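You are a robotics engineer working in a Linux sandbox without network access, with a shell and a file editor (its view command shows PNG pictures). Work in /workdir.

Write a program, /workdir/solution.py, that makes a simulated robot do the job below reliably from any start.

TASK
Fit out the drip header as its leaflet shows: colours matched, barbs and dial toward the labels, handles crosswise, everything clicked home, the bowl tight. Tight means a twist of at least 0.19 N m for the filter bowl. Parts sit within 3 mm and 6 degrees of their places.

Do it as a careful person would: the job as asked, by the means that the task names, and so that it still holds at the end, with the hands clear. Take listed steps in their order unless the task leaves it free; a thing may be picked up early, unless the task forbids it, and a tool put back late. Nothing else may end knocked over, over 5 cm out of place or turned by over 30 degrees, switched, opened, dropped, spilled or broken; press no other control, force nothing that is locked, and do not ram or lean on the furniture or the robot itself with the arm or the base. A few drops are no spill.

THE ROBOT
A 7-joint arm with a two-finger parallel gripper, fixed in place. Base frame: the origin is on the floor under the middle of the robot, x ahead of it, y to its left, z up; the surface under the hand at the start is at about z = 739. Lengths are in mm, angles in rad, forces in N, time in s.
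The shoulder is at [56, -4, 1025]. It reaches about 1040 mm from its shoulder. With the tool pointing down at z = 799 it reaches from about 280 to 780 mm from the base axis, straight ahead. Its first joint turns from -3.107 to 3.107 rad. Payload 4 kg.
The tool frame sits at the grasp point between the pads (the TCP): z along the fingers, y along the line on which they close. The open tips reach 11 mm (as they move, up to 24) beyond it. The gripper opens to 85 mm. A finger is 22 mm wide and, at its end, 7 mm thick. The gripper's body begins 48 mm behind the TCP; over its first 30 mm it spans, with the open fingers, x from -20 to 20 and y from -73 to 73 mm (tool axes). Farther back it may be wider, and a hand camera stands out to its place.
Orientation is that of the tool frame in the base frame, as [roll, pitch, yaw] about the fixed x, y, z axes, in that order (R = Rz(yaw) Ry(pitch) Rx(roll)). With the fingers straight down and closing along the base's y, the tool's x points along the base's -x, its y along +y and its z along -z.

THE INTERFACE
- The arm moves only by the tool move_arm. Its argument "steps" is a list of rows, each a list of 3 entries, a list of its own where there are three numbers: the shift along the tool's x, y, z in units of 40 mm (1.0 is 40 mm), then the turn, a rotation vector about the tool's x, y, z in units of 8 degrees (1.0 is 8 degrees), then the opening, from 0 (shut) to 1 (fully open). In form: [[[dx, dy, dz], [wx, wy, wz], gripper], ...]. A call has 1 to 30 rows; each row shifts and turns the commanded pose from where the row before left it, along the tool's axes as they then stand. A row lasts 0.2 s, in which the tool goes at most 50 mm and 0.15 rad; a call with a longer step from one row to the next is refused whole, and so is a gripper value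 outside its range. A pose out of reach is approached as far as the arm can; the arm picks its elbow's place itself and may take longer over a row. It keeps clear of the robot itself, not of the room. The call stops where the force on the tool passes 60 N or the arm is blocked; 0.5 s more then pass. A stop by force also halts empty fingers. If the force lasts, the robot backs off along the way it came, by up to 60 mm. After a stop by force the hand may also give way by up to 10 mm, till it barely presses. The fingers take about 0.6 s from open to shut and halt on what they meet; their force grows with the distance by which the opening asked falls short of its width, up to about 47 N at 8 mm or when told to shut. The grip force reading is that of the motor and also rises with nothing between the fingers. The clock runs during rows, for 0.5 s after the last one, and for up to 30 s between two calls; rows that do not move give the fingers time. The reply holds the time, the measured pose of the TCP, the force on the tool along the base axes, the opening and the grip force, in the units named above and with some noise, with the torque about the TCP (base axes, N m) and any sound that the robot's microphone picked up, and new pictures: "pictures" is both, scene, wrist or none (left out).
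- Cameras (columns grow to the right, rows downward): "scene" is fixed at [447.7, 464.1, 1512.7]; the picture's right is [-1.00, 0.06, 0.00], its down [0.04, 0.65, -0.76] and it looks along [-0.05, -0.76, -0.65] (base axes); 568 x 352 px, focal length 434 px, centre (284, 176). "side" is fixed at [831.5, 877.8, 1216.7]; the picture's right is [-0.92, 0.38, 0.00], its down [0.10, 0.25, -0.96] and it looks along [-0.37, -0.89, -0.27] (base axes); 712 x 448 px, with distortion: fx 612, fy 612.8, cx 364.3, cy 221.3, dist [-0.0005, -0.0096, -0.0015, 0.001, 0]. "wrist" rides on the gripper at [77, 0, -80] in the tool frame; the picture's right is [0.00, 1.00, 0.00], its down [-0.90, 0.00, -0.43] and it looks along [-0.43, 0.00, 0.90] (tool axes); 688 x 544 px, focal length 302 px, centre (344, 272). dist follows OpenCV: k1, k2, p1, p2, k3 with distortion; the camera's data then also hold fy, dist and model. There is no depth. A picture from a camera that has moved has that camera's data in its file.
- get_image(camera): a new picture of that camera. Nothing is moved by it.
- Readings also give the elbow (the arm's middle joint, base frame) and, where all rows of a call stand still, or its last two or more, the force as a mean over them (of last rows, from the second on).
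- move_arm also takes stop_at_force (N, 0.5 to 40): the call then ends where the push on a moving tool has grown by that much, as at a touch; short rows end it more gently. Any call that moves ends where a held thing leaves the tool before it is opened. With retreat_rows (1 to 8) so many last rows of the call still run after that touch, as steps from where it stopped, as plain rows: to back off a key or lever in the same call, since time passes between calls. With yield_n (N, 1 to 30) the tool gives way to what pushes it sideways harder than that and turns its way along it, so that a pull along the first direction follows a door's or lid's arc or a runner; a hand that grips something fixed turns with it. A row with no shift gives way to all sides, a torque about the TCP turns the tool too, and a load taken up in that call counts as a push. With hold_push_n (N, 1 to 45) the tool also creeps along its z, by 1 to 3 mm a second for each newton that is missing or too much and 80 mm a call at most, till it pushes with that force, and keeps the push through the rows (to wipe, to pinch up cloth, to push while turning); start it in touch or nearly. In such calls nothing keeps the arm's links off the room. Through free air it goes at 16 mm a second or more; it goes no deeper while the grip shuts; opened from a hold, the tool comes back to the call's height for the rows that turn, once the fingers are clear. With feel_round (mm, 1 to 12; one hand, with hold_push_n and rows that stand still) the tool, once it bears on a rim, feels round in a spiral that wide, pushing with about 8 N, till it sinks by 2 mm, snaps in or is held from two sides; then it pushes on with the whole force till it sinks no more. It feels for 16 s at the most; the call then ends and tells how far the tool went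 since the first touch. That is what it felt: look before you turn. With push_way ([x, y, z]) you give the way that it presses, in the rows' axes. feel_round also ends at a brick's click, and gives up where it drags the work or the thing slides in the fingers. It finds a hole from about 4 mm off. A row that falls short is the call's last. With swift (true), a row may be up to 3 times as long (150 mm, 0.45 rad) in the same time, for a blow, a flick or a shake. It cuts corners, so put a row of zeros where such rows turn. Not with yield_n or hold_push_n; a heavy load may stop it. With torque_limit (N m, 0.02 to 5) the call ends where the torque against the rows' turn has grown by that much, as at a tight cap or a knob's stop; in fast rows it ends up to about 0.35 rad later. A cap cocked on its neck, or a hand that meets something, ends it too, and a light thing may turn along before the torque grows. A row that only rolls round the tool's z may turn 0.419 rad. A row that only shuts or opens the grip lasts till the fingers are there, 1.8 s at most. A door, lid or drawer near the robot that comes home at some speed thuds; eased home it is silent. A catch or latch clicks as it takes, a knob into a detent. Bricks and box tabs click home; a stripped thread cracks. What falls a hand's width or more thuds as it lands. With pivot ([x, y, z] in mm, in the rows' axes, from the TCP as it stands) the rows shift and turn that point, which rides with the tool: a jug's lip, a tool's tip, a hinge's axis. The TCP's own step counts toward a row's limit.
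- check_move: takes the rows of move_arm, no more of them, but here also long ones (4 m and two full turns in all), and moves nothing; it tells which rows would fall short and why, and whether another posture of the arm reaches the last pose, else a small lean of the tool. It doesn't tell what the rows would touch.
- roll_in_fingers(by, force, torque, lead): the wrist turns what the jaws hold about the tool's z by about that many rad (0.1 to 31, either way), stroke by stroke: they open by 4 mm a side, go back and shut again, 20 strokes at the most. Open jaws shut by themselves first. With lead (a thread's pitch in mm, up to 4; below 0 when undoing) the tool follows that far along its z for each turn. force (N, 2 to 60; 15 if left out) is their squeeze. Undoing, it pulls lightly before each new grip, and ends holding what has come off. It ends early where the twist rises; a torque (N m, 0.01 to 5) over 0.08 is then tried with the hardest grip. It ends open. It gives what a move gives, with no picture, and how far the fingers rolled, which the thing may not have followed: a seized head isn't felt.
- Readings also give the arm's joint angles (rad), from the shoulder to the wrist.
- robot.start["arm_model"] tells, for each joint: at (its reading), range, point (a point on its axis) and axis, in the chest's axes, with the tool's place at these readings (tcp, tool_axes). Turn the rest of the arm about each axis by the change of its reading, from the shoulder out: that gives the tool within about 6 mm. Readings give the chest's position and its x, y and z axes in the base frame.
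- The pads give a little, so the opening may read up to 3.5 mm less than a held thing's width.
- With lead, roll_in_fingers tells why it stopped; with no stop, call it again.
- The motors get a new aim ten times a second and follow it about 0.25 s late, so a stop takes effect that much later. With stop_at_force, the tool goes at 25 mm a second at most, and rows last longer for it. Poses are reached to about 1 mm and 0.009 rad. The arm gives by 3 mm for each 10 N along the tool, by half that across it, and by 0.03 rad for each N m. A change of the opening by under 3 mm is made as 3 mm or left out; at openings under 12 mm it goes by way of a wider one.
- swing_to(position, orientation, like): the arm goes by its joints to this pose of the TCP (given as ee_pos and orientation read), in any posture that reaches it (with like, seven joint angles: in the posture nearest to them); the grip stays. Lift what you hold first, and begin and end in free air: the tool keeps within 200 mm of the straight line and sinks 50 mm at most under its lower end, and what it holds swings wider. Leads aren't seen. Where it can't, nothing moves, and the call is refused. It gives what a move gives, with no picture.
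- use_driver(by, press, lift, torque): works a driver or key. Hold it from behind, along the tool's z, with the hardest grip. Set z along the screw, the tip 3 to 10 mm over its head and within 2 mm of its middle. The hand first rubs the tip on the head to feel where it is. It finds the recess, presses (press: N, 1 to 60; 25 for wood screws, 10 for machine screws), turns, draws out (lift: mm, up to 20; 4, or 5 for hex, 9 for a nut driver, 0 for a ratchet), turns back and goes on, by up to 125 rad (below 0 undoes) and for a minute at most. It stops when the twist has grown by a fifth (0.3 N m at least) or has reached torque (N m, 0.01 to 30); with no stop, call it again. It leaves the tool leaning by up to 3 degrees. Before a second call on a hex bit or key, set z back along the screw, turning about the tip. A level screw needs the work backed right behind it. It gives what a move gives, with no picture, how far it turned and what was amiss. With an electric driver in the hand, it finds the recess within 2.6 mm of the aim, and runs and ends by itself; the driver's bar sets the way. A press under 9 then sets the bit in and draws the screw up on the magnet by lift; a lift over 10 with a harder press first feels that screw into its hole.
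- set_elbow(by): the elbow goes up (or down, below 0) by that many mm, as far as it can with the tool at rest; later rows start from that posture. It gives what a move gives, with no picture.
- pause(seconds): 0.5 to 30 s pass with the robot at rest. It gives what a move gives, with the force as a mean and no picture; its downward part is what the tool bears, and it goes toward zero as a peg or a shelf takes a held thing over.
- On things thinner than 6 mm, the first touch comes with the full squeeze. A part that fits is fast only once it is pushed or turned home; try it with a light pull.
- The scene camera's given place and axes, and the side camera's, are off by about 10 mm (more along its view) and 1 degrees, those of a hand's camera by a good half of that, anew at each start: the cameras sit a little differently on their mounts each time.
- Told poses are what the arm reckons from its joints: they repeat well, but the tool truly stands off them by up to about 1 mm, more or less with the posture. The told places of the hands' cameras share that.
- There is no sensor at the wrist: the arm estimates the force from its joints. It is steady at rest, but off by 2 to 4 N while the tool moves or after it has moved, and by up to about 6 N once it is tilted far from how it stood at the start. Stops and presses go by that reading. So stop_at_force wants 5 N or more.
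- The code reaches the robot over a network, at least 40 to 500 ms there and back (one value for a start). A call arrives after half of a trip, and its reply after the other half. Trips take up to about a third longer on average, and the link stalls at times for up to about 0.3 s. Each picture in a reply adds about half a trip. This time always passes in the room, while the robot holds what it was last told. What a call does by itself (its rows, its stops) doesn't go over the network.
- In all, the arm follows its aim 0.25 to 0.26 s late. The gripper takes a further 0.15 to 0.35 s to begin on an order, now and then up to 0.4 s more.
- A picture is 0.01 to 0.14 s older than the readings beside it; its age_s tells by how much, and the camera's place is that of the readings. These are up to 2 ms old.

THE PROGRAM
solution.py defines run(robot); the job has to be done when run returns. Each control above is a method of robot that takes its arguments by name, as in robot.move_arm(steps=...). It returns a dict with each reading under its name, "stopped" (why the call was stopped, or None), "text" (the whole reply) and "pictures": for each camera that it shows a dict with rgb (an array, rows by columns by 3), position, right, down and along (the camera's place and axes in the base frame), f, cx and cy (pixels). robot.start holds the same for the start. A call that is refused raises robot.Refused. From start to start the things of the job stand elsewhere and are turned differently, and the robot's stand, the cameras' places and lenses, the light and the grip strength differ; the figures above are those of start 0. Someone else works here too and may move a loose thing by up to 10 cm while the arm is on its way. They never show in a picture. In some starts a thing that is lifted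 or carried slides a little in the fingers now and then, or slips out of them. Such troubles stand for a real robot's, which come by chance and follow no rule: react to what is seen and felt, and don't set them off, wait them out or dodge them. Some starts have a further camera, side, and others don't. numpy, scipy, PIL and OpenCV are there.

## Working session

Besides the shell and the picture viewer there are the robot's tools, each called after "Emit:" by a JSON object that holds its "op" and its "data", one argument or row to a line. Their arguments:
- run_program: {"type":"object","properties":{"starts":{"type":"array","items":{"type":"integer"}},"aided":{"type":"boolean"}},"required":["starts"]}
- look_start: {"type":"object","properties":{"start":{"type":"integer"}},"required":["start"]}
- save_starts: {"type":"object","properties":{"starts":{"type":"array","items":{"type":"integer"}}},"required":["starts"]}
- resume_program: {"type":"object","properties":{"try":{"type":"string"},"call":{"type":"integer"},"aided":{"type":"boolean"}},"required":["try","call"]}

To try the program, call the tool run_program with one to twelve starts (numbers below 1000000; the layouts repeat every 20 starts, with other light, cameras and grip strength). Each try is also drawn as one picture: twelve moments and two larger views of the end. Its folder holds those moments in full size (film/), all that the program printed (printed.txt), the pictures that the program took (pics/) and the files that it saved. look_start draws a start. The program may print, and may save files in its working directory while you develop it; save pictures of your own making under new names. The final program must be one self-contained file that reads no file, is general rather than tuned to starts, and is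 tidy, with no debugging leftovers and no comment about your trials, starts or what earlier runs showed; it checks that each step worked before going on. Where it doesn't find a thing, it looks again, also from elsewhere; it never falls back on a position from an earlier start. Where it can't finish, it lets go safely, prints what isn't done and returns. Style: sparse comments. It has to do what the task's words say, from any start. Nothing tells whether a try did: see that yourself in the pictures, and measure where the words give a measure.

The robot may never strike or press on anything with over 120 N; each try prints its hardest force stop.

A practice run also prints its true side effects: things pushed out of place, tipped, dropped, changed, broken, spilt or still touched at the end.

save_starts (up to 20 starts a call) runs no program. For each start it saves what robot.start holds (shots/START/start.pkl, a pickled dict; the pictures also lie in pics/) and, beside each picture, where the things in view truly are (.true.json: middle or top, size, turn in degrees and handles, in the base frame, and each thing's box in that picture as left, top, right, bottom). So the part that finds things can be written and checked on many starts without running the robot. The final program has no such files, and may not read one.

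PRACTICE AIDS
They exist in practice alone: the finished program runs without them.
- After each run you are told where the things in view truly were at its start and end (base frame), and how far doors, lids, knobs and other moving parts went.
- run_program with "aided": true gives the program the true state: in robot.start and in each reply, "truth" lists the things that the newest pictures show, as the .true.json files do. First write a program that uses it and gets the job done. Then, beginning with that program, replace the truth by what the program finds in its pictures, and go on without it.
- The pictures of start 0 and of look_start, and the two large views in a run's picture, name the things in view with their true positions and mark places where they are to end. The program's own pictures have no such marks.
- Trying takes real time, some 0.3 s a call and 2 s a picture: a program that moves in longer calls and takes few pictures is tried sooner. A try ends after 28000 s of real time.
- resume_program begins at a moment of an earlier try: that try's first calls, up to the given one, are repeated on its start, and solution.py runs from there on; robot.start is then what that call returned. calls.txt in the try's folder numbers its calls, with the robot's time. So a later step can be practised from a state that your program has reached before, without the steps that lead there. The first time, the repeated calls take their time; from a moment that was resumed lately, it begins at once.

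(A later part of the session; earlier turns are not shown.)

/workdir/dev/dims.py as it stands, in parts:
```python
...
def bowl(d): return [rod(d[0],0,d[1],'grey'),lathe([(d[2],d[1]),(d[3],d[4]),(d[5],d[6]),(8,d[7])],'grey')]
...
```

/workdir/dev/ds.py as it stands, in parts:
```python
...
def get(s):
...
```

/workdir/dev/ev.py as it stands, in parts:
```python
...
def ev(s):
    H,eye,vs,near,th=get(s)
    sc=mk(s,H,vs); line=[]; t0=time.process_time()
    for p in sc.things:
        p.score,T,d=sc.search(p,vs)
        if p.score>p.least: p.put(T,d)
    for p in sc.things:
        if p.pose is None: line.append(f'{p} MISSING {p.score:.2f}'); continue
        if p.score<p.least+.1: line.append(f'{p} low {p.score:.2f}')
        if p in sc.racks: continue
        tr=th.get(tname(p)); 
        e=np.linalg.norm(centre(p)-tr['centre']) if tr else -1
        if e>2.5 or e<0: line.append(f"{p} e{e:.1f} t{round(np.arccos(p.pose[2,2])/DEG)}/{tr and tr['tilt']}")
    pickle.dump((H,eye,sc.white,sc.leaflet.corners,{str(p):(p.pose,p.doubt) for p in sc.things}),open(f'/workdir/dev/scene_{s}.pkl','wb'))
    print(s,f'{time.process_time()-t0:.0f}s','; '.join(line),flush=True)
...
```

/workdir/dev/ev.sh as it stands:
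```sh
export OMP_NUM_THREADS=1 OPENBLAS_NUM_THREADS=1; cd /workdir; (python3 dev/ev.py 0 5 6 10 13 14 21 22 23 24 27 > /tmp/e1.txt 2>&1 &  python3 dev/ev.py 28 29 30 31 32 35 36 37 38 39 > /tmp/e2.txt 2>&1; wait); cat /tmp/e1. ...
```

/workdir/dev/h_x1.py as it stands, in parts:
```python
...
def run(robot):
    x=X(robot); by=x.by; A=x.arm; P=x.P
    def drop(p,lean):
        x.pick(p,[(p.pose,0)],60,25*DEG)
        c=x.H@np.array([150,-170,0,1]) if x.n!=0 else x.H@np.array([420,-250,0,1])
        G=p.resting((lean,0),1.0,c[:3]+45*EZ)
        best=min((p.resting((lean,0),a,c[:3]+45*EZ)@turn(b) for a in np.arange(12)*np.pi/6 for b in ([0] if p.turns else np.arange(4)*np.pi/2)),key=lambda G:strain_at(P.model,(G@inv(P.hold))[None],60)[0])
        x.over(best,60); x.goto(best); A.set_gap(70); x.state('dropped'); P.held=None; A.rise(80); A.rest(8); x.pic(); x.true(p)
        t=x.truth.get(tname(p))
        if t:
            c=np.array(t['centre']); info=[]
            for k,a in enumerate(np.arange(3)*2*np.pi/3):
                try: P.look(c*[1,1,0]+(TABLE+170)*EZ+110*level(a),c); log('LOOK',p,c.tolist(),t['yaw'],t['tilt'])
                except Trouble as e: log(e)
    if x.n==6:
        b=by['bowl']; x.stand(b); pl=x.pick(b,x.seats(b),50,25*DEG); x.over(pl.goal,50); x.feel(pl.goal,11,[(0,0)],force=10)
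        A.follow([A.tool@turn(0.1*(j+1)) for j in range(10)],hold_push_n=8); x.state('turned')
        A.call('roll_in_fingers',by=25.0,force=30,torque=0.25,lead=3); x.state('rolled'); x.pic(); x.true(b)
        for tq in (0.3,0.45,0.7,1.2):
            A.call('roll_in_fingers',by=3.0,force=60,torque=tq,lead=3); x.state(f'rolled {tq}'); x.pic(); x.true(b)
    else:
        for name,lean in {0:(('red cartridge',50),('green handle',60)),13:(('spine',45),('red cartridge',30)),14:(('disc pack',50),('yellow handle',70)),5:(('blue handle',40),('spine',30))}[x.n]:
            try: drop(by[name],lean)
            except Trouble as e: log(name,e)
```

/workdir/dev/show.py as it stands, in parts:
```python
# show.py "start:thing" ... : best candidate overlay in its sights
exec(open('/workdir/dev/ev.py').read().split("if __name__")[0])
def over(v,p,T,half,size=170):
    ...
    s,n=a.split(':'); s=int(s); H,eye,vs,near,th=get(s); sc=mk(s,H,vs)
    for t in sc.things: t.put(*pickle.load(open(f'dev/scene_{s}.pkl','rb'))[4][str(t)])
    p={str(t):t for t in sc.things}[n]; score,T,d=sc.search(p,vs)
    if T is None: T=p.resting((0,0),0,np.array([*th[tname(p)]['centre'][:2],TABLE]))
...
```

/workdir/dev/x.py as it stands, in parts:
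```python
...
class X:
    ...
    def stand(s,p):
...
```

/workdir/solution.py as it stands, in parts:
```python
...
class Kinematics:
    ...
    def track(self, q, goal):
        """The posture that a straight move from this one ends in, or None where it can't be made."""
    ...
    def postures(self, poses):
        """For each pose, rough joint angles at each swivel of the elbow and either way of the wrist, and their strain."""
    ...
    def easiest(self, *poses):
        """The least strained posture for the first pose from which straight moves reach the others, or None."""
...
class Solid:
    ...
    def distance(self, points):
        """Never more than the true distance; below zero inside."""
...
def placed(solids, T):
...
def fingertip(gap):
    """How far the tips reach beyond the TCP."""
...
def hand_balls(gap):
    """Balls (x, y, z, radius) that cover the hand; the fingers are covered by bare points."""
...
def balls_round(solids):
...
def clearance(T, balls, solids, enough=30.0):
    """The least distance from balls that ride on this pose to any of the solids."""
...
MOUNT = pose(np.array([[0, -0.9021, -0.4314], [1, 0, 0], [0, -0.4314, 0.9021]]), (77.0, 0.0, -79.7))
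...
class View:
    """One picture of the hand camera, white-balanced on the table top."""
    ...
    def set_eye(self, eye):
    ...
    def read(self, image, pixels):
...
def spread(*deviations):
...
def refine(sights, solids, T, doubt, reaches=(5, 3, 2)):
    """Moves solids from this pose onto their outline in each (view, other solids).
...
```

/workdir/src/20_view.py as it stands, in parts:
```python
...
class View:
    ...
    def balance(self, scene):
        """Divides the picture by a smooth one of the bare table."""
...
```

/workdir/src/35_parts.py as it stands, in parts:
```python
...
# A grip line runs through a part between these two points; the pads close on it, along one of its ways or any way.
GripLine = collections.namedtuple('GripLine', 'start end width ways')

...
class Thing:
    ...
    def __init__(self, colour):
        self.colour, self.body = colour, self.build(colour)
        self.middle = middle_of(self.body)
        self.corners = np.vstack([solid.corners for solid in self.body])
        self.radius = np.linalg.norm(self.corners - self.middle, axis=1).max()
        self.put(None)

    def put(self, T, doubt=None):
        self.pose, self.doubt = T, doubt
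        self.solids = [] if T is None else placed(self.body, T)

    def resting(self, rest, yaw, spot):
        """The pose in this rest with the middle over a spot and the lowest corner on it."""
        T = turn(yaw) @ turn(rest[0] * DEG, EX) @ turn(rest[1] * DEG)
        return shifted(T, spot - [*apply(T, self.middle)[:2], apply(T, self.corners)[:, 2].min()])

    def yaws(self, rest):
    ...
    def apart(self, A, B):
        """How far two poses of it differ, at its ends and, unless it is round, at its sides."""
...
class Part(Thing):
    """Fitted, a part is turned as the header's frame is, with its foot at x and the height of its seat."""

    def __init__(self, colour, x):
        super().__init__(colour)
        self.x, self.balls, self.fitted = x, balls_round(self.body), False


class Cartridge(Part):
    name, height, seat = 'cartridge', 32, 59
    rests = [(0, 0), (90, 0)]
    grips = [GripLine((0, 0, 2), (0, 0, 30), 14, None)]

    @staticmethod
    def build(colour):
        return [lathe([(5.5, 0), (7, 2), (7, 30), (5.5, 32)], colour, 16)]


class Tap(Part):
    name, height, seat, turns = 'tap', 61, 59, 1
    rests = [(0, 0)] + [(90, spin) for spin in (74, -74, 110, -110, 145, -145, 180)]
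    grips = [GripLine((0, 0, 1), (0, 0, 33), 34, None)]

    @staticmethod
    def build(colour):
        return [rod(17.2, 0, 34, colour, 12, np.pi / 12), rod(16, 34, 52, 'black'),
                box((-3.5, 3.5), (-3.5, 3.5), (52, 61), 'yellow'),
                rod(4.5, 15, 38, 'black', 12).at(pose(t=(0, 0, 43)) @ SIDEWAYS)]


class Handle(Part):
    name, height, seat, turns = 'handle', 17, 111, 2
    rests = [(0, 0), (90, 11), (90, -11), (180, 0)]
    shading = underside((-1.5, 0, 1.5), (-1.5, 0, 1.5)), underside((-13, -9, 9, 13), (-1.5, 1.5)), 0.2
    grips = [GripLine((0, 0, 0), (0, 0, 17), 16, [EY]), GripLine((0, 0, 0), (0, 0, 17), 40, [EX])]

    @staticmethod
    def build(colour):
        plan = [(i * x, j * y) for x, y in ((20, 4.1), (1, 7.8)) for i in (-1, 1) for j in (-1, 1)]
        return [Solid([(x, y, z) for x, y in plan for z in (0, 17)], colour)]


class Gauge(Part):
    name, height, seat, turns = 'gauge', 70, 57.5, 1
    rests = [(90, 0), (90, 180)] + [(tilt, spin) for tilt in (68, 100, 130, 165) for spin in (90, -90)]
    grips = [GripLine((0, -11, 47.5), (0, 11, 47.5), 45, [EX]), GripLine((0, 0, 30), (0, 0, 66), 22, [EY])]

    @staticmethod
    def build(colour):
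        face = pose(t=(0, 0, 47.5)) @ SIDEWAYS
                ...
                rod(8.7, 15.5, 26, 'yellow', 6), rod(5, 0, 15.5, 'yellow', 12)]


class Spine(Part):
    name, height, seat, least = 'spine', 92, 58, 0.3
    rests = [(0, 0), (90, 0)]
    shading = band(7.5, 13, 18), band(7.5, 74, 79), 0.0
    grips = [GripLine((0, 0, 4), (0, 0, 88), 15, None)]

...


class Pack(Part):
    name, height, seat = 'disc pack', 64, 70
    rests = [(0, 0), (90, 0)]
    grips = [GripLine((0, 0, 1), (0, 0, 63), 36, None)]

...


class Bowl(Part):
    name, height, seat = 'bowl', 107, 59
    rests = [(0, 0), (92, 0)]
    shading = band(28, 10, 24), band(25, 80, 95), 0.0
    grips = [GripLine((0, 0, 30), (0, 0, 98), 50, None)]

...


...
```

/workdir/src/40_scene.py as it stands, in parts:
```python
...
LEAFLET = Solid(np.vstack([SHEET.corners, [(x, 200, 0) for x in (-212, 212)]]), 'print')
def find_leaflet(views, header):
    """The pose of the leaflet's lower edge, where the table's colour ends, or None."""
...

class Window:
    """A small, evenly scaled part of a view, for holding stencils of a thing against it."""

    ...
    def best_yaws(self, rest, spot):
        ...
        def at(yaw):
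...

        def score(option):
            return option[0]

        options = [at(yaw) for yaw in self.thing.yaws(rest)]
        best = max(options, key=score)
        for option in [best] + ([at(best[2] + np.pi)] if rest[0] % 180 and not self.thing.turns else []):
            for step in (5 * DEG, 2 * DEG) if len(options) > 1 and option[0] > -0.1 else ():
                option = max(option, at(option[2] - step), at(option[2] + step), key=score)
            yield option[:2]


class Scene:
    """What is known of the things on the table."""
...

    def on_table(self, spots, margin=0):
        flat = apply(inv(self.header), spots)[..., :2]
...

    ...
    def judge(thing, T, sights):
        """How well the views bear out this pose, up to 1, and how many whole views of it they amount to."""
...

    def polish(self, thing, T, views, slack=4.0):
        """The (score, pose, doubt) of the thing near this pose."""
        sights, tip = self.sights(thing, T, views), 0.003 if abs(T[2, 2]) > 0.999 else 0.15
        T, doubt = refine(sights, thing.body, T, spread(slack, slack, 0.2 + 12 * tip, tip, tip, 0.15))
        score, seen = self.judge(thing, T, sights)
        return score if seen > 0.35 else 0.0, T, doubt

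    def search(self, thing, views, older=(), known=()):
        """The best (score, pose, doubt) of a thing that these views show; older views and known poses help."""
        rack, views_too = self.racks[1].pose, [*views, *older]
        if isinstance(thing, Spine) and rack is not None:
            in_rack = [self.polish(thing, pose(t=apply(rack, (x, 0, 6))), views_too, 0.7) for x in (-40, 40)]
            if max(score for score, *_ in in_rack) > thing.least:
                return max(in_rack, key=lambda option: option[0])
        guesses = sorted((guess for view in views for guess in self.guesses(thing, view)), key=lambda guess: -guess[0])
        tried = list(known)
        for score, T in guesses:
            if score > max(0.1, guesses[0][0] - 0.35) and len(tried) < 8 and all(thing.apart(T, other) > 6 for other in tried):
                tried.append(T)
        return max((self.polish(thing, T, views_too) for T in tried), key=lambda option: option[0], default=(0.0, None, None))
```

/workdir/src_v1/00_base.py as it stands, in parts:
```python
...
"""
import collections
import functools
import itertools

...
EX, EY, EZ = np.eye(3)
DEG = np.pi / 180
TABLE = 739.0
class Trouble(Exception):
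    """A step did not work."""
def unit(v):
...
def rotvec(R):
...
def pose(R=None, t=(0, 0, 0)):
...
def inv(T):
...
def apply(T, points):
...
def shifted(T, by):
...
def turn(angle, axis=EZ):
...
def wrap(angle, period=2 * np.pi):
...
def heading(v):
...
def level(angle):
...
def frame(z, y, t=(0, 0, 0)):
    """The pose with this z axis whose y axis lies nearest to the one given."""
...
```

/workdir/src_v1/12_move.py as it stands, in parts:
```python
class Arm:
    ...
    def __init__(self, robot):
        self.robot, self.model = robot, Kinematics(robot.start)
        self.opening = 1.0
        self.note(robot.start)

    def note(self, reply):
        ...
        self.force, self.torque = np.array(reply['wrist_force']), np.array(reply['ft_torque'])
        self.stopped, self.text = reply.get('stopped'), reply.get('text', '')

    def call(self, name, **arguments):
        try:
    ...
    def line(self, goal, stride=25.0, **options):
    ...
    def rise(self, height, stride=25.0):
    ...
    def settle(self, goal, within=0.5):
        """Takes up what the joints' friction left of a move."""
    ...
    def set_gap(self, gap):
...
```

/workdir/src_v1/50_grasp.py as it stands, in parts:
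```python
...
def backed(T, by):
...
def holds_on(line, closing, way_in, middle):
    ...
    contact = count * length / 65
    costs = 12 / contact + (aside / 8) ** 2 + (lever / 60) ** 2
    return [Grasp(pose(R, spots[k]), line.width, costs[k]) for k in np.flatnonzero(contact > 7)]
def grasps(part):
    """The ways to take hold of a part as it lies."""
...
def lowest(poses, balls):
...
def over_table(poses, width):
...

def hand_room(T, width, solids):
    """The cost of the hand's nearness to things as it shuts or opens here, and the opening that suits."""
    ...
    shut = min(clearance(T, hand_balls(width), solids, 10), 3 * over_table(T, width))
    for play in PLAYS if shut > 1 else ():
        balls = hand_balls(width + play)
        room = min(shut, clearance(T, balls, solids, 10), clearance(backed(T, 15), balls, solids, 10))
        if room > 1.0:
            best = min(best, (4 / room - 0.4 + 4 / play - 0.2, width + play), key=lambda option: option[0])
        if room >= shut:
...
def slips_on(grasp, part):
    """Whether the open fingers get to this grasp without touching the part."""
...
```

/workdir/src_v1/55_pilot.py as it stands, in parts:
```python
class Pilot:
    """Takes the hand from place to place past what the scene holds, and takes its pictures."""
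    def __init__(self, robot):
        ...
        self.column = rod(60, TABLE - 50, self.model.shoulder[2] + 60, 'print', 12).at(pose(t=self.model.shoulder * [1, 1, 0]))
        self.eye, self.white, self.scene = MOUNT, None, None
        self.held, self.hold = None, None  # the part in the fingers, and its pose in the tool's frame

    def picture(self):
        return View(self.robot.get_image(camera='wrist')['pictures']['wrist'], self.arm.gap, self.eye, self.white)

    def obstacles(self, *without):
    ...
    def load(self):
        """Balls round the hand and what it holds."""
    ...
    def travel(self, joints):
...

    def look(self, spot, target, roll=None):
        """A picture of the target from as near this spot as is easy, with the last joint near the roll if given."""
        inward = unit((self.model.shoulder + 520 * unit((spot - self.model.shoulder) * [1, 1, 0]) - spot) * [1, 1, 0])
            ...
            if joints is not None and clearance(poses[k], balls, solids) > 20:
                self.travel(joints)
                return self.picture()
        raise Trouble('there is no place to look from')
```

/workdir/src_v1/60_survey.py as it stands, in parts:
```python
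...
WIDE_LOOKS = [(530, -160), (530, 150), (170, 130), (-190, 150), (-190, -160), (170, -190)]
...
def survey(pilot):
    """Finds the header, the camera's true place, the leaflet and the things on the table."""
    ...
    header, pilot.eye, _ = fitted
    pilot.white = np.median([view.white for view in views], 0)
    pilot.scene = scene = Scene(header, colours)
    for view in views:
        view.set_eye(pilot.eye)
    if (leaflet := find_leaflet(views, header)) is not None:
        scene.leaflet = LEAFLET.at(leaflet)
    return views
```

```bash
cd /workdir
cat > src/65_plan.py <<'E'


HOVER = 75.0
Place = collections.namedtuple('Place', 'cost goal opening')
# A final plan ends in the part's seat; the others only bring it into a better position.
Plan = collections.namedtuple('Plan', 'cost part grasp place final')


def tilt_of(poses):
    return np.arccos(np.clip(-poses[..., 2, 2], -1, 1))


def ways_out(T, lift):
    """A pose of the tool, the one straight above it, and the one behind it."""
    return T, pose(t=lift * EZ) @ T, backed(T, HOVER)


def strain_at(model, poses, lift):
    return np.max([model.postures(T)[1] for T in ways_out(poses, lift)], 0).min(1)


def glancing(picks):
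    """The cost of the camera's looking flatly at what the fingers reach for."""
    return 4 * (1 + picks[..., 2, :3] @ unit(HOVER * EZ - MOUNT[:3, 3])) ** 2


class Goals:
    """Poses of one tilt for a part, each with a cost; the hand should lean less than the slant there."""

    def __init__(self, pilot, part, options, slant=60 * DEG, final=False):
        self.pilot, self.part, self.slant, self.final = pilot, part, slant, final
        self.poses, self.costs = np.array([T for T, _ in options]), np.array([cost for _, cost in options])
        self.solids, self.rooms = pilot.obstacles(part), {}
        self.lift = pilot.scene.lift(part, self.poses[0])

    def lean_cost(self, grasp):
        T = self.poses[0] @ grasp.tool
        fits = tilt_of(T) < self.slant + 30 * DEG and over_table(T, grasp.width) > 1.2
        return (tilt_of(T) / self.slant) ** 2 if fits else np.inf

    def place(self, grasp, budget=np.inf):
        """The cheapest place within the budget that this grasp can put the part in, or None."""
        tools, best = self.poses @ grasp.tool, None
        costs = self.lean_cost(grasp) + self.costs + strain_at(self.pilot.model, tools, self.lift)
        for k in np.argsort(costs)[:24]:
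            if costs[k] + 0.1 >= budget:
                break
            key = (grasp.width, *tools[k, :3, :3].round(2).flat, *tools[k, :3, 3].round())
            tight, opening = self.rooms[key] = self.rooms.get(key) or hand_room(tools[k], grasp.width, self.solids)
            if costs[k] + tight < budget and self.pilot.model.easiest(*ways_out(tools[k], self.lift)) is not None:
                budget = costs[k] + tight
                best = Place(budget, self.poses[k], opening)
        return best

    def plan(self, budget=30.0):
        """The cheapest plan within the budget that takes the part from where it is to one of the goals, or None."""
        part, model, best = self.part, self.pilot.model, None
        options = [(grasp, lean) for grasp in grasps(part) if (lean := self.lean_cost(grasp)) + grasp.cost < budget]
        if not options:
            return None
        picks = part.pose @ np.array([grasp.tool for grasp, _ in options])
        costs = [grasp.cost for grasp, _ in options] + 0.5 * (tilt_of(picks) / (50 * DEG)) ** 4 + glancing(picks)
        costs += strain_at(model, picks, HOVER)
        bounds = costs + [lean for _, lean in options] + self.costs.min()
        for k in np.argsort(bounds):
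            grasp = options[k][0]
            if bounds[k] + 0.15 >= budget or len(self.rooms) > 2500:
                break
            tight = hand_room(picks[k], grasp.width, self.solids)[0]
            if bounds[k] + tight + 0.15 < budget and slips_on(grasp, part):
                place = self.place(grasp, budget - costs[k] - tight)
                if place and model.easiest(*ways_out(picks[k], HOVER)) is not None:
                    budget = costs[k] + tight + place.cost
                    best = Plan(budget, part, grasp, place, self.final)
        return best


def free_spots(pilot, part, near):
    """A few spots on the table with room round them and in easy reach, with their costs."""
    scene = pilot.scene
    spots = apply(scene.header, [(x, y, 0) for x in range(-440, 760, 30) for y in range(-270, 420, 30)])
    spots = spots[scene.on_table(spots, 70)]
    low, high = (np.min([solid.distance(spots + height * EZ) for solid in pilot.obstacles(part)], 0) for height in (10, 190))
    costs = (np.linalg.norm(spots - near, axis=1) + np.linalg.norm(spots - scene.seat(part)[:3, 3], axis=1)) / 500
    costs += np.maximum(75 - low, 0) / 20 + np.maximum(130 - high, 0) / 30 + np.where(low > part.radius + 8, 0, 100)
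    costs += strain_at(pilot.model, np.array([frame(-EZ, np.cross(EZ, spot), spot + 40 * EZ) for spot in spots]), HOVER)
    chosen = []
    for k in np.argsort(costs):
        if all(np.linalg.norm(spots[k] - spot) > 80 for spot, _ in chosen):
            chosen.append((spots[k], costs[k] - costs.min()))
        if len(chosen) == 5:
            break
    return chosen


def table_goals(pilot, part, T, spots):
    """Goals on the table in which the part is tilted as at this pose."""
    return Goals(pilot, part, [(part.on_spot(turn(k * np.pi / 6) @ T, spot), cost) for spot, cost in spots for k in range(12)])


def plan_for(pilot, part):
    """The best next move for a part: into its seat, upright, or to where there is more room."""
    seat, spots = pilot.scene.seat(part), free_spots(pilot, part, part.last)
    count, up = part.turns or 24, part.pose[2, 2]
    ways = [(0.0, Goals(pilot, part, [(seat @ turn(2 * np.pi * k / count), 0) for k in range(count)], part.slant, True))]
    if up < 0.95 and part.stands:
        ways.append((2.5, table_goals(pilot, part, np.eye(4), spots)))
    elif up < 0.95:
        ways.append((2.5, Goals(pilot, part, [(seat @ turn(k * np.pi / 12), abs(k) / 30) for k in range(-12, 12)], 45 * DEG)))
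    aside = part.resting(part.rests[1], 0, EZ) if up < -0.7 else part.pose
    ways.append(((3.0 if up > 0.95 else 6.0) + 8 * part.moves, table_goals(pilot, part, aside, spots)))
    best, budget = None, 40.0
    for extra, goals in ways:
        if extra < budget and (plan := goals.plan(budget - extra)):
            best, budget = plan._replace(cost=plan.cost + extra), plan.cost + extra
    return best


def plan_room_for(pilot, part, budget):
    """A move of a loose neighbour after which the part has a plan within the budget, or None."""
    for other in sorted(pilot.scene.near(part.last, 130, part), key=lambda other: np.linalg.norm(other.last - part.last)):
        with other.taken_away():
            freed = plan_for(pilot, part)
        if freed and freed.cost < budget:
            spots = free_spots(pilot, other, other.last)
            spots = [(spot, cost) for spot, cost in spots if np.linalg.norm(spot - part.last) > 130] or spots
            if plan := table_goals(pilot, other, other.pose, spots).plan():
                return plan
    return None
E
cat > src/70_job.py <<'E'


class Hand:
    """Picks parts up, carries them and puts them in place, watching and feeling each step."""

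    def __init__(self, pilot):
        self.pilot, self.arm, self.model, self.scene = pilot, pilot.arm, pilot.model, pilot.scene
        self.grasp = self.gripped = self.reference = None

    def go_near(self, T, lift, end):
        """Travels to a pose near T, in a posture from which T and the ways out of it can be reached."""
        joints = self.model.easiest(*ways_out(T, lift))
        if joints is None or (joints := self.model.track(joints, end)) is None:
            raise Trouble('it is out of reach')
        self.pilot.travel(joints)

    def move(self, T, stride=25.0, **options):
        if not self.arm.line(T, stride, **options):
            raise Trouble(f'the arm stopped: {self.arm.stopped}')

    def follow(self, part, T, view, afresh):
        """Finds the part in a near view; the tool pose T as it has moved with the part, or None if that is far."""
        before = part.pose
        if afresh:
            self.scene.review(part, view)
        elif (found := self.scene.polish(part, before, [view], 1.0))[0] > part.least - 0.25:
            part.put(found[1])
        else:
            raise Trouble(f'the {part} is not between the fingers')
        if part.pose is None or part.apart(before, part.pose) > 12:
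            return None
        twist = rotvec(part.pose[:3, :3] @ before[:3, :3].T)
        if np.linalg.norm(twist) > 0.25:
            return None
        return pose(t=apply(part.pose, part.middle)) @ turn(twist[2]) @ pose(t=-apply(before, part.middle)) @ T

    def pick(self, part, grasp):
        """Lifts the part; False if it does not lie as was thought."""
        T = part.pose @ grasp.tool
        self.arm.opening = (hand_room(T, grasp.width, self.pilot.obstacles(part))[1] or 85) / 85
        self.go_near(T, HOVER, backed(T, HOVER))
        if (T := self.follow(part, T, self.pilot.picture(part), True)) is None:
            return False
        T = shifted(T, max(1.2 - over_table(T, grasp.width), 0) * EZ)
        opening = hand_room(T, grasp.width, self.pilot.obstacles(part), 0.3)[1]
        if opening is None:
            return False
        self.arm.opening = opening / 85
        self.move(backed(T, 40))
        self.move(T, 6, stop_at_force=10)
        self.arm.settle(T)
        if (T := self.follow(part, T, self.pilot.picture(part), False)) is None:
            raise Trouble(f'the {part} has moved')
        self.arm.settle(shifted(T, (self.arm.tool[2, 3] - T[2, 3]) * EZ), 1.0)
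        self.arm.set_gap(0)
        if not -5 < self.arm.gap - grasp.width < 2.5:
            self.arm.set_gap(opening)
            raise Trouble(f'the fingers missed the {part}')
        self.grasp, self.gripped = grasp, inv(self.arm.tool) @ part.pose
        self.gripped[1, 3] -= apply(self.gripped, part.middle)[1]
        self.pilot.held, self.pilot.hold = part, self.gripped
        self.reference = self.seen_hold(self.pilot.picture(), self.gripped)
        self.move(shifted(self.arm.tool, 20 * EZ), 8)
        self.move(shifted(self.arm.tool, (HOVER - 20) * EZ))
        return True

    def holding(self):
        return self.pilot.held is not None and self.arm.gap > self.grasp.width - 7

    def seen_hold(self, view, guess):
        """How well a view shows the held part, and the pose in the tool's frame that it shows it at."""
        part, R, T = self.pilot.held, view.tool[:3, :3], view.tool @ guess
        down = R @ (R[2] * [1, 0, 1])
        doubt = block_diag(R @ spread(1.5, 0.3, 1.5) @ R.T + 9 * np.outer(down, down),
                           R @ spread(0.01, 0.06, 0.01) @ R.T + 0.03 ** 2 * np.outer(T[:3, 2], T[:3, 2]))
        sights = [(view, self.scene.solids(part) + self.scene.labels + view.fingers)]
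        T = refine(sights, part.body, T, doubt, (9, 6, 4, 3))[0]
        return self.scene.judge(part, T, sights)[0], inv(view.tool) @ T

    def check_hold(self):
        """Notes how the part has slid in the fingers since they shut."""
        if not self.holding():
            raise Trouble('the part has slipped out')
        view, (was, reference) = self.pilot.picture(), self.reference
        score, seen = self.seen_hold(view, self.gripped)
        if score < was - 0.15:
            down, pads = view.tool[2, :3] * [-1, 0, -1], pose(t=(0, 0, fingertip(self.grasp.width) - 8))
            for drop, pivot in itertools.product((0, 6, 12), (0, -0.2, 0.2, -0.4, 0.4)):
                other = self.seen_hold(view, pose(t=drop * down) @ pads @ turn(pivot, EY) @ inv(pads) @ self.gripped)
                score, seen = other if other[0] > score + 0.05 else (score, seen)
        slid = self.pilot.held.apart(seen, reference) > 1.5 and score > was - 0.3
        self.pilot.hold = seen @ inv(reference) @ self.gripped if slid else self.gripped

    def carry(self, goal):
        """Brings the held part over its goal."""
        part = self.pilot.held
        T, lift = goal @ inv(self.pilot.hold), self.scene.lift(part, goal)
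        self.go_near(T, lift, shifted(T, lift * EZ))
        self.check_hold()
        T = goal @ inv(self.pilot.hold)
        if clearance(T, hand_balls(self.grasp.width), self.pilot.obstacles(part)) < -2 or over_table(T, self.grasp.width) < -3:
            raise Trouble(f'the {part} has slid too far in the fingers')
        self.move(shifted(T, lift * EZ))

    def foot(self):
        return (self.arm.tool @ self.pilot.hold)[2, 3] - TABLE

    def lower(self, goal, slow_from, force):
        """Takes the held part down to just under this pose, till it bears on something."""
        T = goal @ inv(self.pilot.hold)
        start = self.arm.tool[2, 3] - T[2, 3]
        heights = [*np.arange(start, slow_from, -5.0)[1:], *np.arange(min(start, slow_from), -4, -2.0)]
        self.arm.follow([shifted(T, height * EZ) for height in heights], stop_at_force=force)
        if not self.holding():
            raise Trouble('the part has slipped out')

    def push(self, force, rows=6, **options):
        self.arm.rest(rows, hold_push_n=force, push_way=(-self.arm.tool[2, :3]).tolist(), **options)

    def set_down(self, goal):
        self.move(shifted(goal, 25 * EZ) @ inv(self.pilot.hold))
        for force in (7, 12):
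            self.lower(goal, 8, force)
            if self.foot() < goal[2, 3] - TABLE + 3:
                break

    def enter(self, goal):
        """Sets the held part into its seat, feeling for the hole where it meets the rim."""
        part = self.pilot.held
        for width in (3, 6):
            above = shifted(goal, (part.over - part.seat + 10) * EZ) @ inv(self.pilot.hold)
            self.move(above)
            self.arm.settle(above)
            self.lower(goal, part.rim - part.seat + 4, part.drag + 8)
            if not self.is_in():
                self.push(part.drag + part.feel, 2, feel_round=width)
            if self.is_in():
                return
            self.move(shifted(self.arm.tool, (part.over + 15 - self.foot()) * EZ), 10)
            self.check_hold()
        raise Trouble(f'the {part} does not go in')

    def is_in(self):
        part = self.pilot.held
        if not self.holding():
            raise Trouble('the part has slipped out')
        if not isinstance(part, Bowl) or self.foot() > part.rim + 4:
            return self.foot() < part.rim - 5
        start = self.arm.tool
        self.arm.line(shifted(start, 9 * EZ), 1.5, stop_at_force=9)
        caught = self.arm.tool[2, 3] < start[2, 3] + 4
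        self.arm.line(shifted(start, 0.5 * EZ), 2, stop_at_force=12)
        return caught

    def push_home(self, part, forces):
        for force in forces:
            if part.clicks and self.arm.clicked:
                break
            for _ in range(4):
                before = self.arm.tool[2, 3]
                self.push(force)
                if before - self.arm.tool[2, 3] < 3.5 or self.arm.clicked:
                    break

    def let_go(self, T, opening):
        """Opens the fingers on a part that then rests at this pose."""
        self.arm.set_gap(opening)
        self.pilot.held.put(T)
        self.pilot.held = None

    def back_off(self):
        self.move(backed(self.arm.tool, 25), 8)
        self.move(backed(self.arm.tool, HOVER - 25))

    def reach_down(self, part, height, gap):
        """Goes over a seated part; returns the tool pose with the fingertips at this height on its axis."""
        tip, solids = apply(part.pose, (0, 0, height)), self.pilot.obstacles(part)
        for lean in np.arange(0, 36, 3) * DEG:
            way_in = unit((tip - self.model.shoulder) * [1, 1, 0]) * np.sin(lean) - EZ * np.cos(lean)
            tools = np.array([backed(frame(way_in, level(k * np.pi / 6), tip), fingertip(gap)) for k in range(12)])
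            costs = strain_at(self.model, tools, 45) + [hand_room(T, gap, solids)[0] for T in tools]
            if costs.min() < 3:
                self.arm.opening = gap / 85
                self.go_near(tools[costs.argmin()], 45, backed(tools[costs.argmin()], 45))
                return tools[costs.argmin()]
        raise Trouble(f'the top of the {part} is out of reach')

    def press(self, part):
        """Presses a seated part down with the fingertips; returns how high its foot then stands."""
        T = self.reach_down(part, part.height, part.press_gap)
        self.arm.set_gap(part.press_gap)
        self.move(shifted(T, 16 * EZ))
        self.arm.settle(shifted(T, 16 * EZ))
        self.arm.line(shifted(T, -8 * EZ), 2, stop_at_force=7)
        self.push_home(part, (30, 45) if part.clicks or part.drag else (15,))
        self.push(6, 3)
        foot = apply(self.arm.tool, (0, 0, fingertip(part.press_gap) - 1.3))[2] - part.height - TABLE
        self.move(shifted(self.arm.tool, 50 * EZ))
        return foot

    def screw(self, bowl):
        """Turns the bowl down its thread; True once it is tight."""
        T = self.reach_down(bowl, bowl.height - 30, 72)
        self.move(T, 6, stop_at_force=10)
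        self.arm.settle(T)
        tight = False
        for _ in range(4):
            self.arm.call('roll_in_fingers', by=25.0, force=30, torque=TIGHT, lead=3)
            if tight := 'twist' in (self.arm.stopped or ''):
                break
        self.arm.set_gap(76)
        self.back_off()
        return tight


TIGHT = 0.45


class Job:
    """Works through the leaflet's steps."""

    def __init__(self, pilot):
        self.pilot, self.arm, self.scene, self.hand = pilot, pilot.arm, pilot.scene, Hand(pilot)

    def find(self, part):
        """Looks for a part whose place is not known: where it was last, then all over the table."""
        header, looks = self.scene.header, []
        if part.last is not None:
            looks += [(part.last * [1, 1, 0] + (TABLE + 330) * EZ, part.last * [1, 1, 0] + TABLE * EZ, roll) for roll in (0.0, 1.6)]
        for lean, roll in (((0, 0, 0), 0.0), ((60, 70, -60), 1.2), ((-60, -50, -60), -1.2)):
            wide = [(apply(header, np.add((x, y, 390), lean)), apply(header, (x, y, 0)), roll) for x, y in WIDE_LOOKS]
            looks += sorted(wide, key=lambda look: np.linalg.norm(look[1] - self.arm.tool[:3, 3]))
        for look in looks:
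            if part.pose is None:
                with contextlib.suppress(Trouble):
                    self.pilot.look(*look)
        if part.pose is None:
            raise Trouble(f'the {part} is nowhere to be seen')

    def inspect(self, part, views, home):
        """Measures where a part that was put into its seat has come to stand."""
        score, T = self.scene.measure(part, views)
        for roll in (1.2, -1.2):
            if score < part.least - 0.1:
                top = apply(part.pose, (0, 0, part.height))
                self.pilot.go_look(top + self.scene.header[:3, :3] @ (50 * roll, -110, 130), top, roll)
                score, T = self.scene.measure(part, [self.pilot.picture(part)])
        if score < part.least - 0.1:
            part.put(None)
            raise Trouble(f'the {part} is not in its seat')
        part.put(T)
        part.home = home
        part.fitted = home and self.scene.true_to_seat(part) and T[2, 3] - TABLE < part.seat + (4 if part.clicks else 1.8)

    def finish(self, part):
        """Drives home a part that stands in its seat."""
        self.arm.clicked = False
        if isinstance(part, Bowl):
            self.inspect(part, [], False) if False else None
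            tight = self.hand.screw(part)
            self.inspect(part, [self.pilot.picture(part)], tight)
            part.fitted = tight and part.pose[2, 3] - TABLE < part.seat + 4
        else:
            foot = self.hand.press(part)
            down = foot < part.seat + (0.5 if part.clicks else 2)
            self.inspect(part, [self.pilot.picture(part)], self.arm.clicked or down or part.home)
            part.fitted = part.home and self.scene.true_to_seat(part) and foot < part.seat + 2.5

    def advance(self, part):
        """Makes one move toward fitting a part."""
        self.find(part)
        if self.scene.true_to_seat(part):
            return self.finish(part)
        plan = plan_for(self.pilot, part)
        if not plan or plan.cost > 14:
            plan = plan_room_for(self.pilot, part, plan.cost - 5 if plan else 25) or plan
        if not plan:
            raise Trouble(f'there is no way to take hold of the {part}')
        part, goal, hand = plan.part, plan.place.goal, self.hand
        if not hand.pick(part, plan.grasp):
            return None
        hand.carry(goal)
        if not self.scene.in_seat(part, goal):
            hand.set_down(goal)
            hand.let_go(goal, plan.place.opening)
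            part.moves += 1
            return hand.back_off()
        self.arm.clicked = False
        hand.enter(goal)
        if plan.final:
            hand.push_home(part, part.pushes)
        home = self.arm.clicked if part.clicks else hand.foot() < part.seat + 2
        hand.let_go(pose(goal[:3, :3], (self.arm.tool @ self.pilot.hold)[:3, 3]), plan.place.opening)
        views = [self.pilot.picture(part)]
        hand.back_off()
        return self.inspect(part, views + [self.pilot.picture(part)], home)

    def recover(self):
        """Frees the hand after a step has failed; what it still holds goes down on the table."""
        pilot, part = self.pilot, self.pilot.held
        if part and self.hand.holding():
            with contextlib.suppress(Trouble):
                return self.put_aside(part)
        if part:
            part.put(self.arm.tool @ pilot.hold)
            part.put(None)
            self.arm.set_gap(self.hand.grasp.width + 12)
            pilot.held = None
        if lowest(self.arm.tool, pilot.load()) < TABLE + 180:
            self.arm.line(backed(self.arm.tool, 50), 10, stop_at_force=25)
        if part:
            self.arm.call('pause', seconds=3)
        return None

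    def put_aside(self, part):
        hand = self.hand
        if hand.foot() < part.over + 15:
            hand.move(shifted(self.arm.tool, (part.over + 15 - hand.foot()) * EZ), 10)
        hand.check_hold()
        grasp, spots = hand.grasp._replace(tool=inv(self.pilot.hold)), free_spots(self.pilot, part, self.arm.tool[:3, 3])
        for rest in part.rests:
            if place := table_goals(self.pilot, part, part.resting(rest, 0, EZ), spots).place(grasp):
                hand.carry(place.goal)
                hand.set_down(place.goal)
                hand.let_go(place.goal, place.opening)
                return hand.back_off()
        raise Trouble(f'there is no place for the {part}')

    def fit(self, parts):
        """Fits the parts of one step, in any order; one that gives trouble waits for the others."""
        waiting, tries = list(parts), collections.Counter()
        while waiting:
            part = waiting[0]
            tries[part] += 1
            try:
                self.advance(part)
            except Trouble as trouble:
                print(f'{part}: {trouble}')
                self.recover()
                waiting = waiting[1:] + [part]
            waiting = [part for part in waiting if not part.fitted and tries[part] < 14]
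        return all(part.fitted for part in parts)

    def do(self):
        for thing in self.scene.things:
            with contextlib.suppress(Trouble):
                self.find(thing)
        for _, parts in itertools.groupby(self.scene.parts, type):
            if not self.fit(list(parts)):
                break


def run(robot):
    pilot = Pilot(robot)
    try:
        survey(pilot)
        Job(pilot).do()
    except Trouble as trouble:
        print(trouble)
    with contextlib.suppress(Trouble):
        pilot.arm.set_gap(85 if pilot.held else pilot.arm.gap)
        pilot.arm.rise(60)
    undone = [str(part) for part in pilot.scene.parts if not part.fitted] if pilot.scene else ['any part']
    print('Not fitted: ' + ', '.join(undone) if undone else 'The drip header is fitted out.')
E
sed -i '/self.inspect(part, \[\], False) if False else None/d' src/70_job.py
python3 - <<'E'
p='/workdir/src/00_base.py'; s=open(p).read()
s=s.replace("import collections\n","import collections\nimport contextlib\n"); open(p,'w').write(s)
p='/workdir/src/12_move.py'; s=open(p).read()
s=s.replace("        self.opening = 1.0\n","        self.opening, self.clicked = 1.0, False\n")
s=s.replace("""reply.get('text', '')
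""","""reply.get('text', '')
        self.clicked |= any(line.startswith('heard') and ('snap' in line or 'click' in line) for line in self.text.splitlines())
""")
open(p,'w').write(s)
p='/workdir/src/35_parts.py'; s=open(p).read()
s=s.replace("""        self.put(None)

    def put(self, T, doubt=None):
        self.pose, self.doubt = T, doubt
        self.solids = [] if T is None else placed(self.body, T)
""","""        self.last = None  # where its middle was last seen
        self.put(None)

    def put(self, T):
        self.pose, self.solids = T, [] if T is None else placed(self.body, T)
        if T is not None:
            self.last = apply(T, self.middle)

    @contextlib.contextmanager
    def taken_away(self):
        T = self.pose
        self.put(None)
        yield
        self.put(T)
""")
s=s.replace('''    def resting(self, rest, yaw, spot):
        """The pose in this rest with the middle over a spot and the lowest corner on it."""
        T = turn(yaw) @ turn(rest[0] * DEG, EX) @ turn(rest[1] * DEG)
        return shifted(T, spot - [*apply(T, self.middle)[:2], apply(T, self.corners)[:, 2].min()])
''','''    def on_spot(self, T, spot):
        """This pose, shifted so that the middle is over a spot and the lowest corner on it."""
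        return shifted(T, spot - [*apply(T, self.middle)[:2], apply(T, self.corners)[:, 2].min()])

    def resting(self, rest, yaw, spot):
        return self.on_spot(turn(yaw) @ turn(rest[0] * DEG, EX) @ turn(rest[1] * DEG), spot)
''')
s=s.replace('''    """Fitted, a part is turned as the header's frame is, with its foot at x and the height of its seat."""

    def __init__(self, colour, x):
        super().__init__(colour)
        self.x, self.balls, self.fitted = x, balls_round(self.body), False
''','''    """Fitted, a part is turned as the header's frame is, with its foot at x and the height of its seat.

    On the way down its foot passes the top of what it goes over, and then the rim of the fit.
    """
    stands, clicks = True, True
    pushes = (20, 30, 40)  # the forces that may drive it home
    drag, feel = 0, 11  # the friction of the fit, and the push with which to feel for it
    slant, press_gap = 15 * DEG, 0

    def __init__(self, colour, x):
        super().__init__(colour)
        self.x, self.balls = x, balls_round(self.body)
        self.home, self.fitted, self.moves = False, False, 0
''')
s=s.replace("""    name, height, seat = 'cartridge', 32, 59
""","""    name, height, over, rim, seat = 'cartridge', 32, 73, 73, 59
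    clicks, pushes, drag = False, (28,), 8
""")
s=s.replace("name, height, seat, turns = 'tap', 61, 59, 1","name, height, over, rim, seat, turns = 'tap', 61, 91, 73, 59, 1")
s=s.replace("name, height, seat, turns = 'handle', 17, 111, 2","name, height, over, rim, seat, turns = 'handle', 17, 120, 120, 111, 2")
s=s.replace("""    name, height, seat, turns = 'gauge', 70, 57.5, 1
""","""    name, height, over, rim, seat, turns = 'gauge', 70, 71, 71, 57.5, 1
    stands, feel = False, 8
""")
s=s.replace("""    name, height, seat, least = 'spine', 92, 58, 0.3
""","""    name, height, over, rim, seat = 'spine', 92, 70, 70, 58
    least, slant = 0.3, 25 * DEG
""")
s=s.replace("""    name, height, seat = 'disc pack', 64, 70
""","""    name, height, over, rim, seat = 'disc pack', 64, 150, 150, 70
    clicks, pushes, press_gap = False, (12,), 20
""")
s=s.replace("""    name, height, seat = 'bowl', 107, 59
""","""    name, height, over, rim, seat = 'bowl', 107, 150, 70, 59
    clicks, pushes = False, ()
""")
s=s.replace("'start end width ways')","'start end width ways cost', defaults=(None, 0))")
s=s.replace(", 14, None)",", 14)").replace(", 34, None)",", 34)").replace(", 15, None)",", 15)").replace(", 36, None)",", 36)").replace(", 50, None)",", 50)")
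s=s.replace("40, [EX])]","40, [EX], 1)]").replace("45, [EX]),","45, [EX], 1),")
open(p,'w').write(s)
p='/workdir/src/50_grasp.py'; s=open(p).read()
s=s.replace("costs = 12 / contact +","costs = line.cost + 12 / contact +")
s=s.replace("def hand_room(T, width, solids):","def hand_room(T, width, solids, least=1.0):").replace("if shut > 1 else","if shut > least else").replace("if room > 1.0:","if room > least:").replace("width + play), key","min(width + play, 85)), key")
open(p,'w').write(s)
p='/workdir/src/55_pilot.py'; s=open(p).read()
s=s.replace("self.eye, self.white, self.scene = MOUNT, None, None","self.eye, self.scene, self.watching = MOUNT, None, False")
s=s.replace('''    def picture(self):
        return View(self.robot.get_image(camera='wrist')['pictures']['wrist'], self.arm.gap, self.eye, self.white)
''','''    def picture(self, *without):
        """A new view, from which the scene takes what has changed; these things are left to the caller."""
        if self.held:
            self.held.put(self.arm.tool @ self.hold)
        view = View(self.robot.get_image(camera='wrist')['pictures']['wrist'], self.arm.gap, self.eye, self.scene)
        if self.watching:
            self.scene.update(view, self.held, *without)
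        return view
''')
s=s.replace('''    def look(self, spot, target, roll=None):
        """A picture of the target from as near''','''    def go_look(self, spot, target, roll=None):
        """Aims the camera at the target from as near''')
s=s.replace('''                self.travel(joints)
                return self.picture()
        raise Trouble('there is no place to look from')
''','''                return self.travel(joints)
        raise Trouble('there is no place to look from')

    def look(self, spot, target, roll=None):
        self.go_look(spot, target, roll)
        return self.picture()
''')
open(p,'w').write(s)
p='/workdir/src/60_survey.py'; s=open(p).read()
a=s.index("    pilot.white = np.median")
s=s[:a]+'''    pilot.scene = scene = Scene(header, colours)
    scene.white = np.median([view.white for view in views], 0)
    for view in views:
        view.set_eye(pilot.eye)
        view.balance(scene)
    if (leaflet := find_leaflet(views, header)) is not None:
        scene.leaflet = LEAFLET.at(leaflet)
    for thing in scene.things:
        score, T = scene.search(thing, views)
        thing.put(T if score > thing.least else None)
    pilot.watching = True
'''
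open(p,'w').write(s)
p='/workdir/src/40_scene.py'; s=open(p).read()
a=s.index("    def polish")
s=s[:a]+'''    def polish(self, thing, T, views, slack=4.0):
        """The best (score, pose) of the thing near this pose."""
        sights, upright = self.sights(thing, T, views), abs(T[2, 2]) > 0.999
        if isinstance(thing, Part) and self.in_seat(thing, T):
            doubt = spread(0.8, 0.8, 3, 0.004, 0.004, 0.12)
        else:
            doubt = spread(slack, slack, 0.2, 0.003, 0.003, 0.15) if upright else spread(slack, slack, slack / 3, *[slack / 30] * 3)
        T = refine(sights, thing.body, T, doubt)[0]
        score, seen = self.judge(thing, T, sights)
        return score if seen > 0.25 else 0.0, T

    def search(self, thing, views, known=()):
        """The best (score, pose) of a thing in these views; poses known before have a slight lead."""
        rack = self.racks[1].pose
        if isinstance(thing, Spine) and rack is not None:
            in_rack = best_of(self.polish(thing, pose(t=apply(rack, (x, 0, 6))), views, 0.7) for x in (-40, 40))
            if in_rack[0] > thing.least:
                return in_rack
        guesses = sorted((guess for view in views for guess in self.guesses(thing, view)), key=lambda guess: -guess[0])
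        tried = list(known)
        for score, T in guesses:
            if score > max(0.1, guesses[0][0] - 0.35) and len(tried) < 8 and all(thing.apart(T, other) > 6 for other in tried):
                tried.append(T)
        found = [self.polish(thing, T, views) for T in tried]
        return best_of((score + 0.04 * (k < len(known)), T) for k, (score, T) in enumerate(found))

    def review(self, part, view):
        """Finds a part and its neighbours anew in a near view."""
        for other in self.near(part.last, 100, part):
            score, T = self.polish(other, other.pose, [view], 2.0)
            other.put(T if score > other.least + 0.1 else other.pose)
        seated = self.in_seat(part, part.pose)
        score, T = self.measure(part, [view]) if seated else self.search(part, [view], [part.pose])
        part.put(T if score > part.least - 0.1 else None)

    def measure(self, part, views):
        """The best (score, pose) of a part in its seat, down which it may not have gone all the way."""
        found = [self.polish(part, shifted(part.pose, up * EZ), views) for up in (0, 6, -6)]
        return best_of((score + 0.04 * (k == 0), T) for k, (score, T) in enumerate(found))

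    def update(self, view, *without):
        """Follows loose things near the camera that have been moved, and takes up those that were lost."""
        for thing in self.things:
            if thing in without or (thing.pose is not None and thing not in self.near(view.origin, 380)):
                continue
            score, seen = (0, 0) if thing.pose is None else self.judge(thing, thing.pose, self.sights(thing, thing.pose, [view]))
            if score > thing.least - 0.2:
                continue
            better, T = self.search(thing, [view])
            if better > thing.least + 0.1 and (thing.pose is None or np.linalg.norm(apply(T, thing.middle) - thing.last) < 160):
                thing.put(T)
            elif seen > 0.6 and score < -0.1:
                thing.put(None)
'''
s=s.replace('''    def on_table(self''','''    def near(self, spot, reach, *without):
        """The loose parts within reach of a spot."""
        return [part for part in self.parts if part.pose is not None and part not in without
                and not self.in_seat(part, part.pose) and np.linalg.norm(part.last - spot) < reach]

    def seat(self, part):
        """The pose that a part is to end in; a handle is turned as its tap is."""
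        T = self.header @ pose(t=(part.x, 0, part.seat))
        taps = [tap for tap in self.parts if isinstance(tap, Tap) and tap.x == part.x and tap.fitted]
        return frame(EZ, taps[0].pose[:3, 1], T[:3, 3]) if isinstance(part, Handle) and taps else T

    def in_seat(self, part, T):
        off = T[:3, 3] - apply(self.header, (part.x, 0, part.seat))
        return T[2, 2] > 0.98 and np.hypot(*off[:2]) < 6 and -10 < off[2] < part.rim - part.seat + 2

    def true_to_seat(self, part):
        """Whether the part is in its seat and turned as it should be."""
        twist = heading(part.pose[:3, 0]) - heading(self.seat(part)[:3, 0])
        return self.in_seat(part, part.pose) and (not part.turns or abs(wrap(twist, 2 * np.pi / part.turns)) < 4 * DEG)

    def lift(self, part, goal):
        """How far over this goal a part is brought in."""
        return max(part.over - part.seat + 25, 50) if self.in_seat(part, goal) else 50

    def on_table(self''')
s=s.replace('''class Window:''','''def best_of(options):
    return max(options, key=lambda option: option[0], default=(0.0, None))


class Window:''')
s=s.replace('''        def score(option):
            return option[0]

''','').replace("best = max(options, key=score)","best = best_of(options)").replace("option = max(option, at(option[2] - step), at(option[2] + step), key=score)","option = best_of([option, at(option[2] - step), at(option[2] + step)])")
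open(p,'w').write(s)
p='/workdir/dev/ev.py'; s=open(p).read()
s=s.replace("p.score,T,d=sc.search","p.score,T=sc.search").replace("p.put(T,d)","p.put(T)").replace("(p.pose,p.doubt)","(p.pose,)"); open(p,'w').write(s)
p='/workdir/dev/show.py'; s=open(p).read()
s=s.replace("score,T,d=","score,T=").replace("t.put(*pickle.load(open(f'dev/scene_{s}.pkl','rb'))[4][str(t)])","t.put(pickle.load(open(f'dev/scene_{s}.pkl','rb'))[4][str(t)][0])"); open(p,'w').write(s)
E
grep -n "heard" -B2 -A1 runs/008_start5/log.txt | head -5; python3 dev/build.py; python3 -m pyflakes solution.py 2>&1 | head
```

```text
40-  true green tap [196.74  -9.82  90.29] yaw 0 tilt 1
41-  push20 t102.1 [196.19   1.09  58.64] [ 1.12  0.79 -0.53] F [-2.91 -5.87 20.  ] M [ 0.15 -0.21 -0.2 ] gap 32.8 
42:  push30 t103.9 [196.08   1.    57.27] [ 1.34  0.85 -0.53] F [-2.27 -9.05 30.6 ] M [ 0.02 -0.26 -0.16] gap 32.8 heard: snap
43-  open t106.1 [196.1    0.79  57.16] [ 1.23  0.82 -0.53] F [-1.34 -0.78  1.1 ] M [ 0.12 -0.29 -0.14] gap 52.0 
--
python3.13: No module named pyflakes
```

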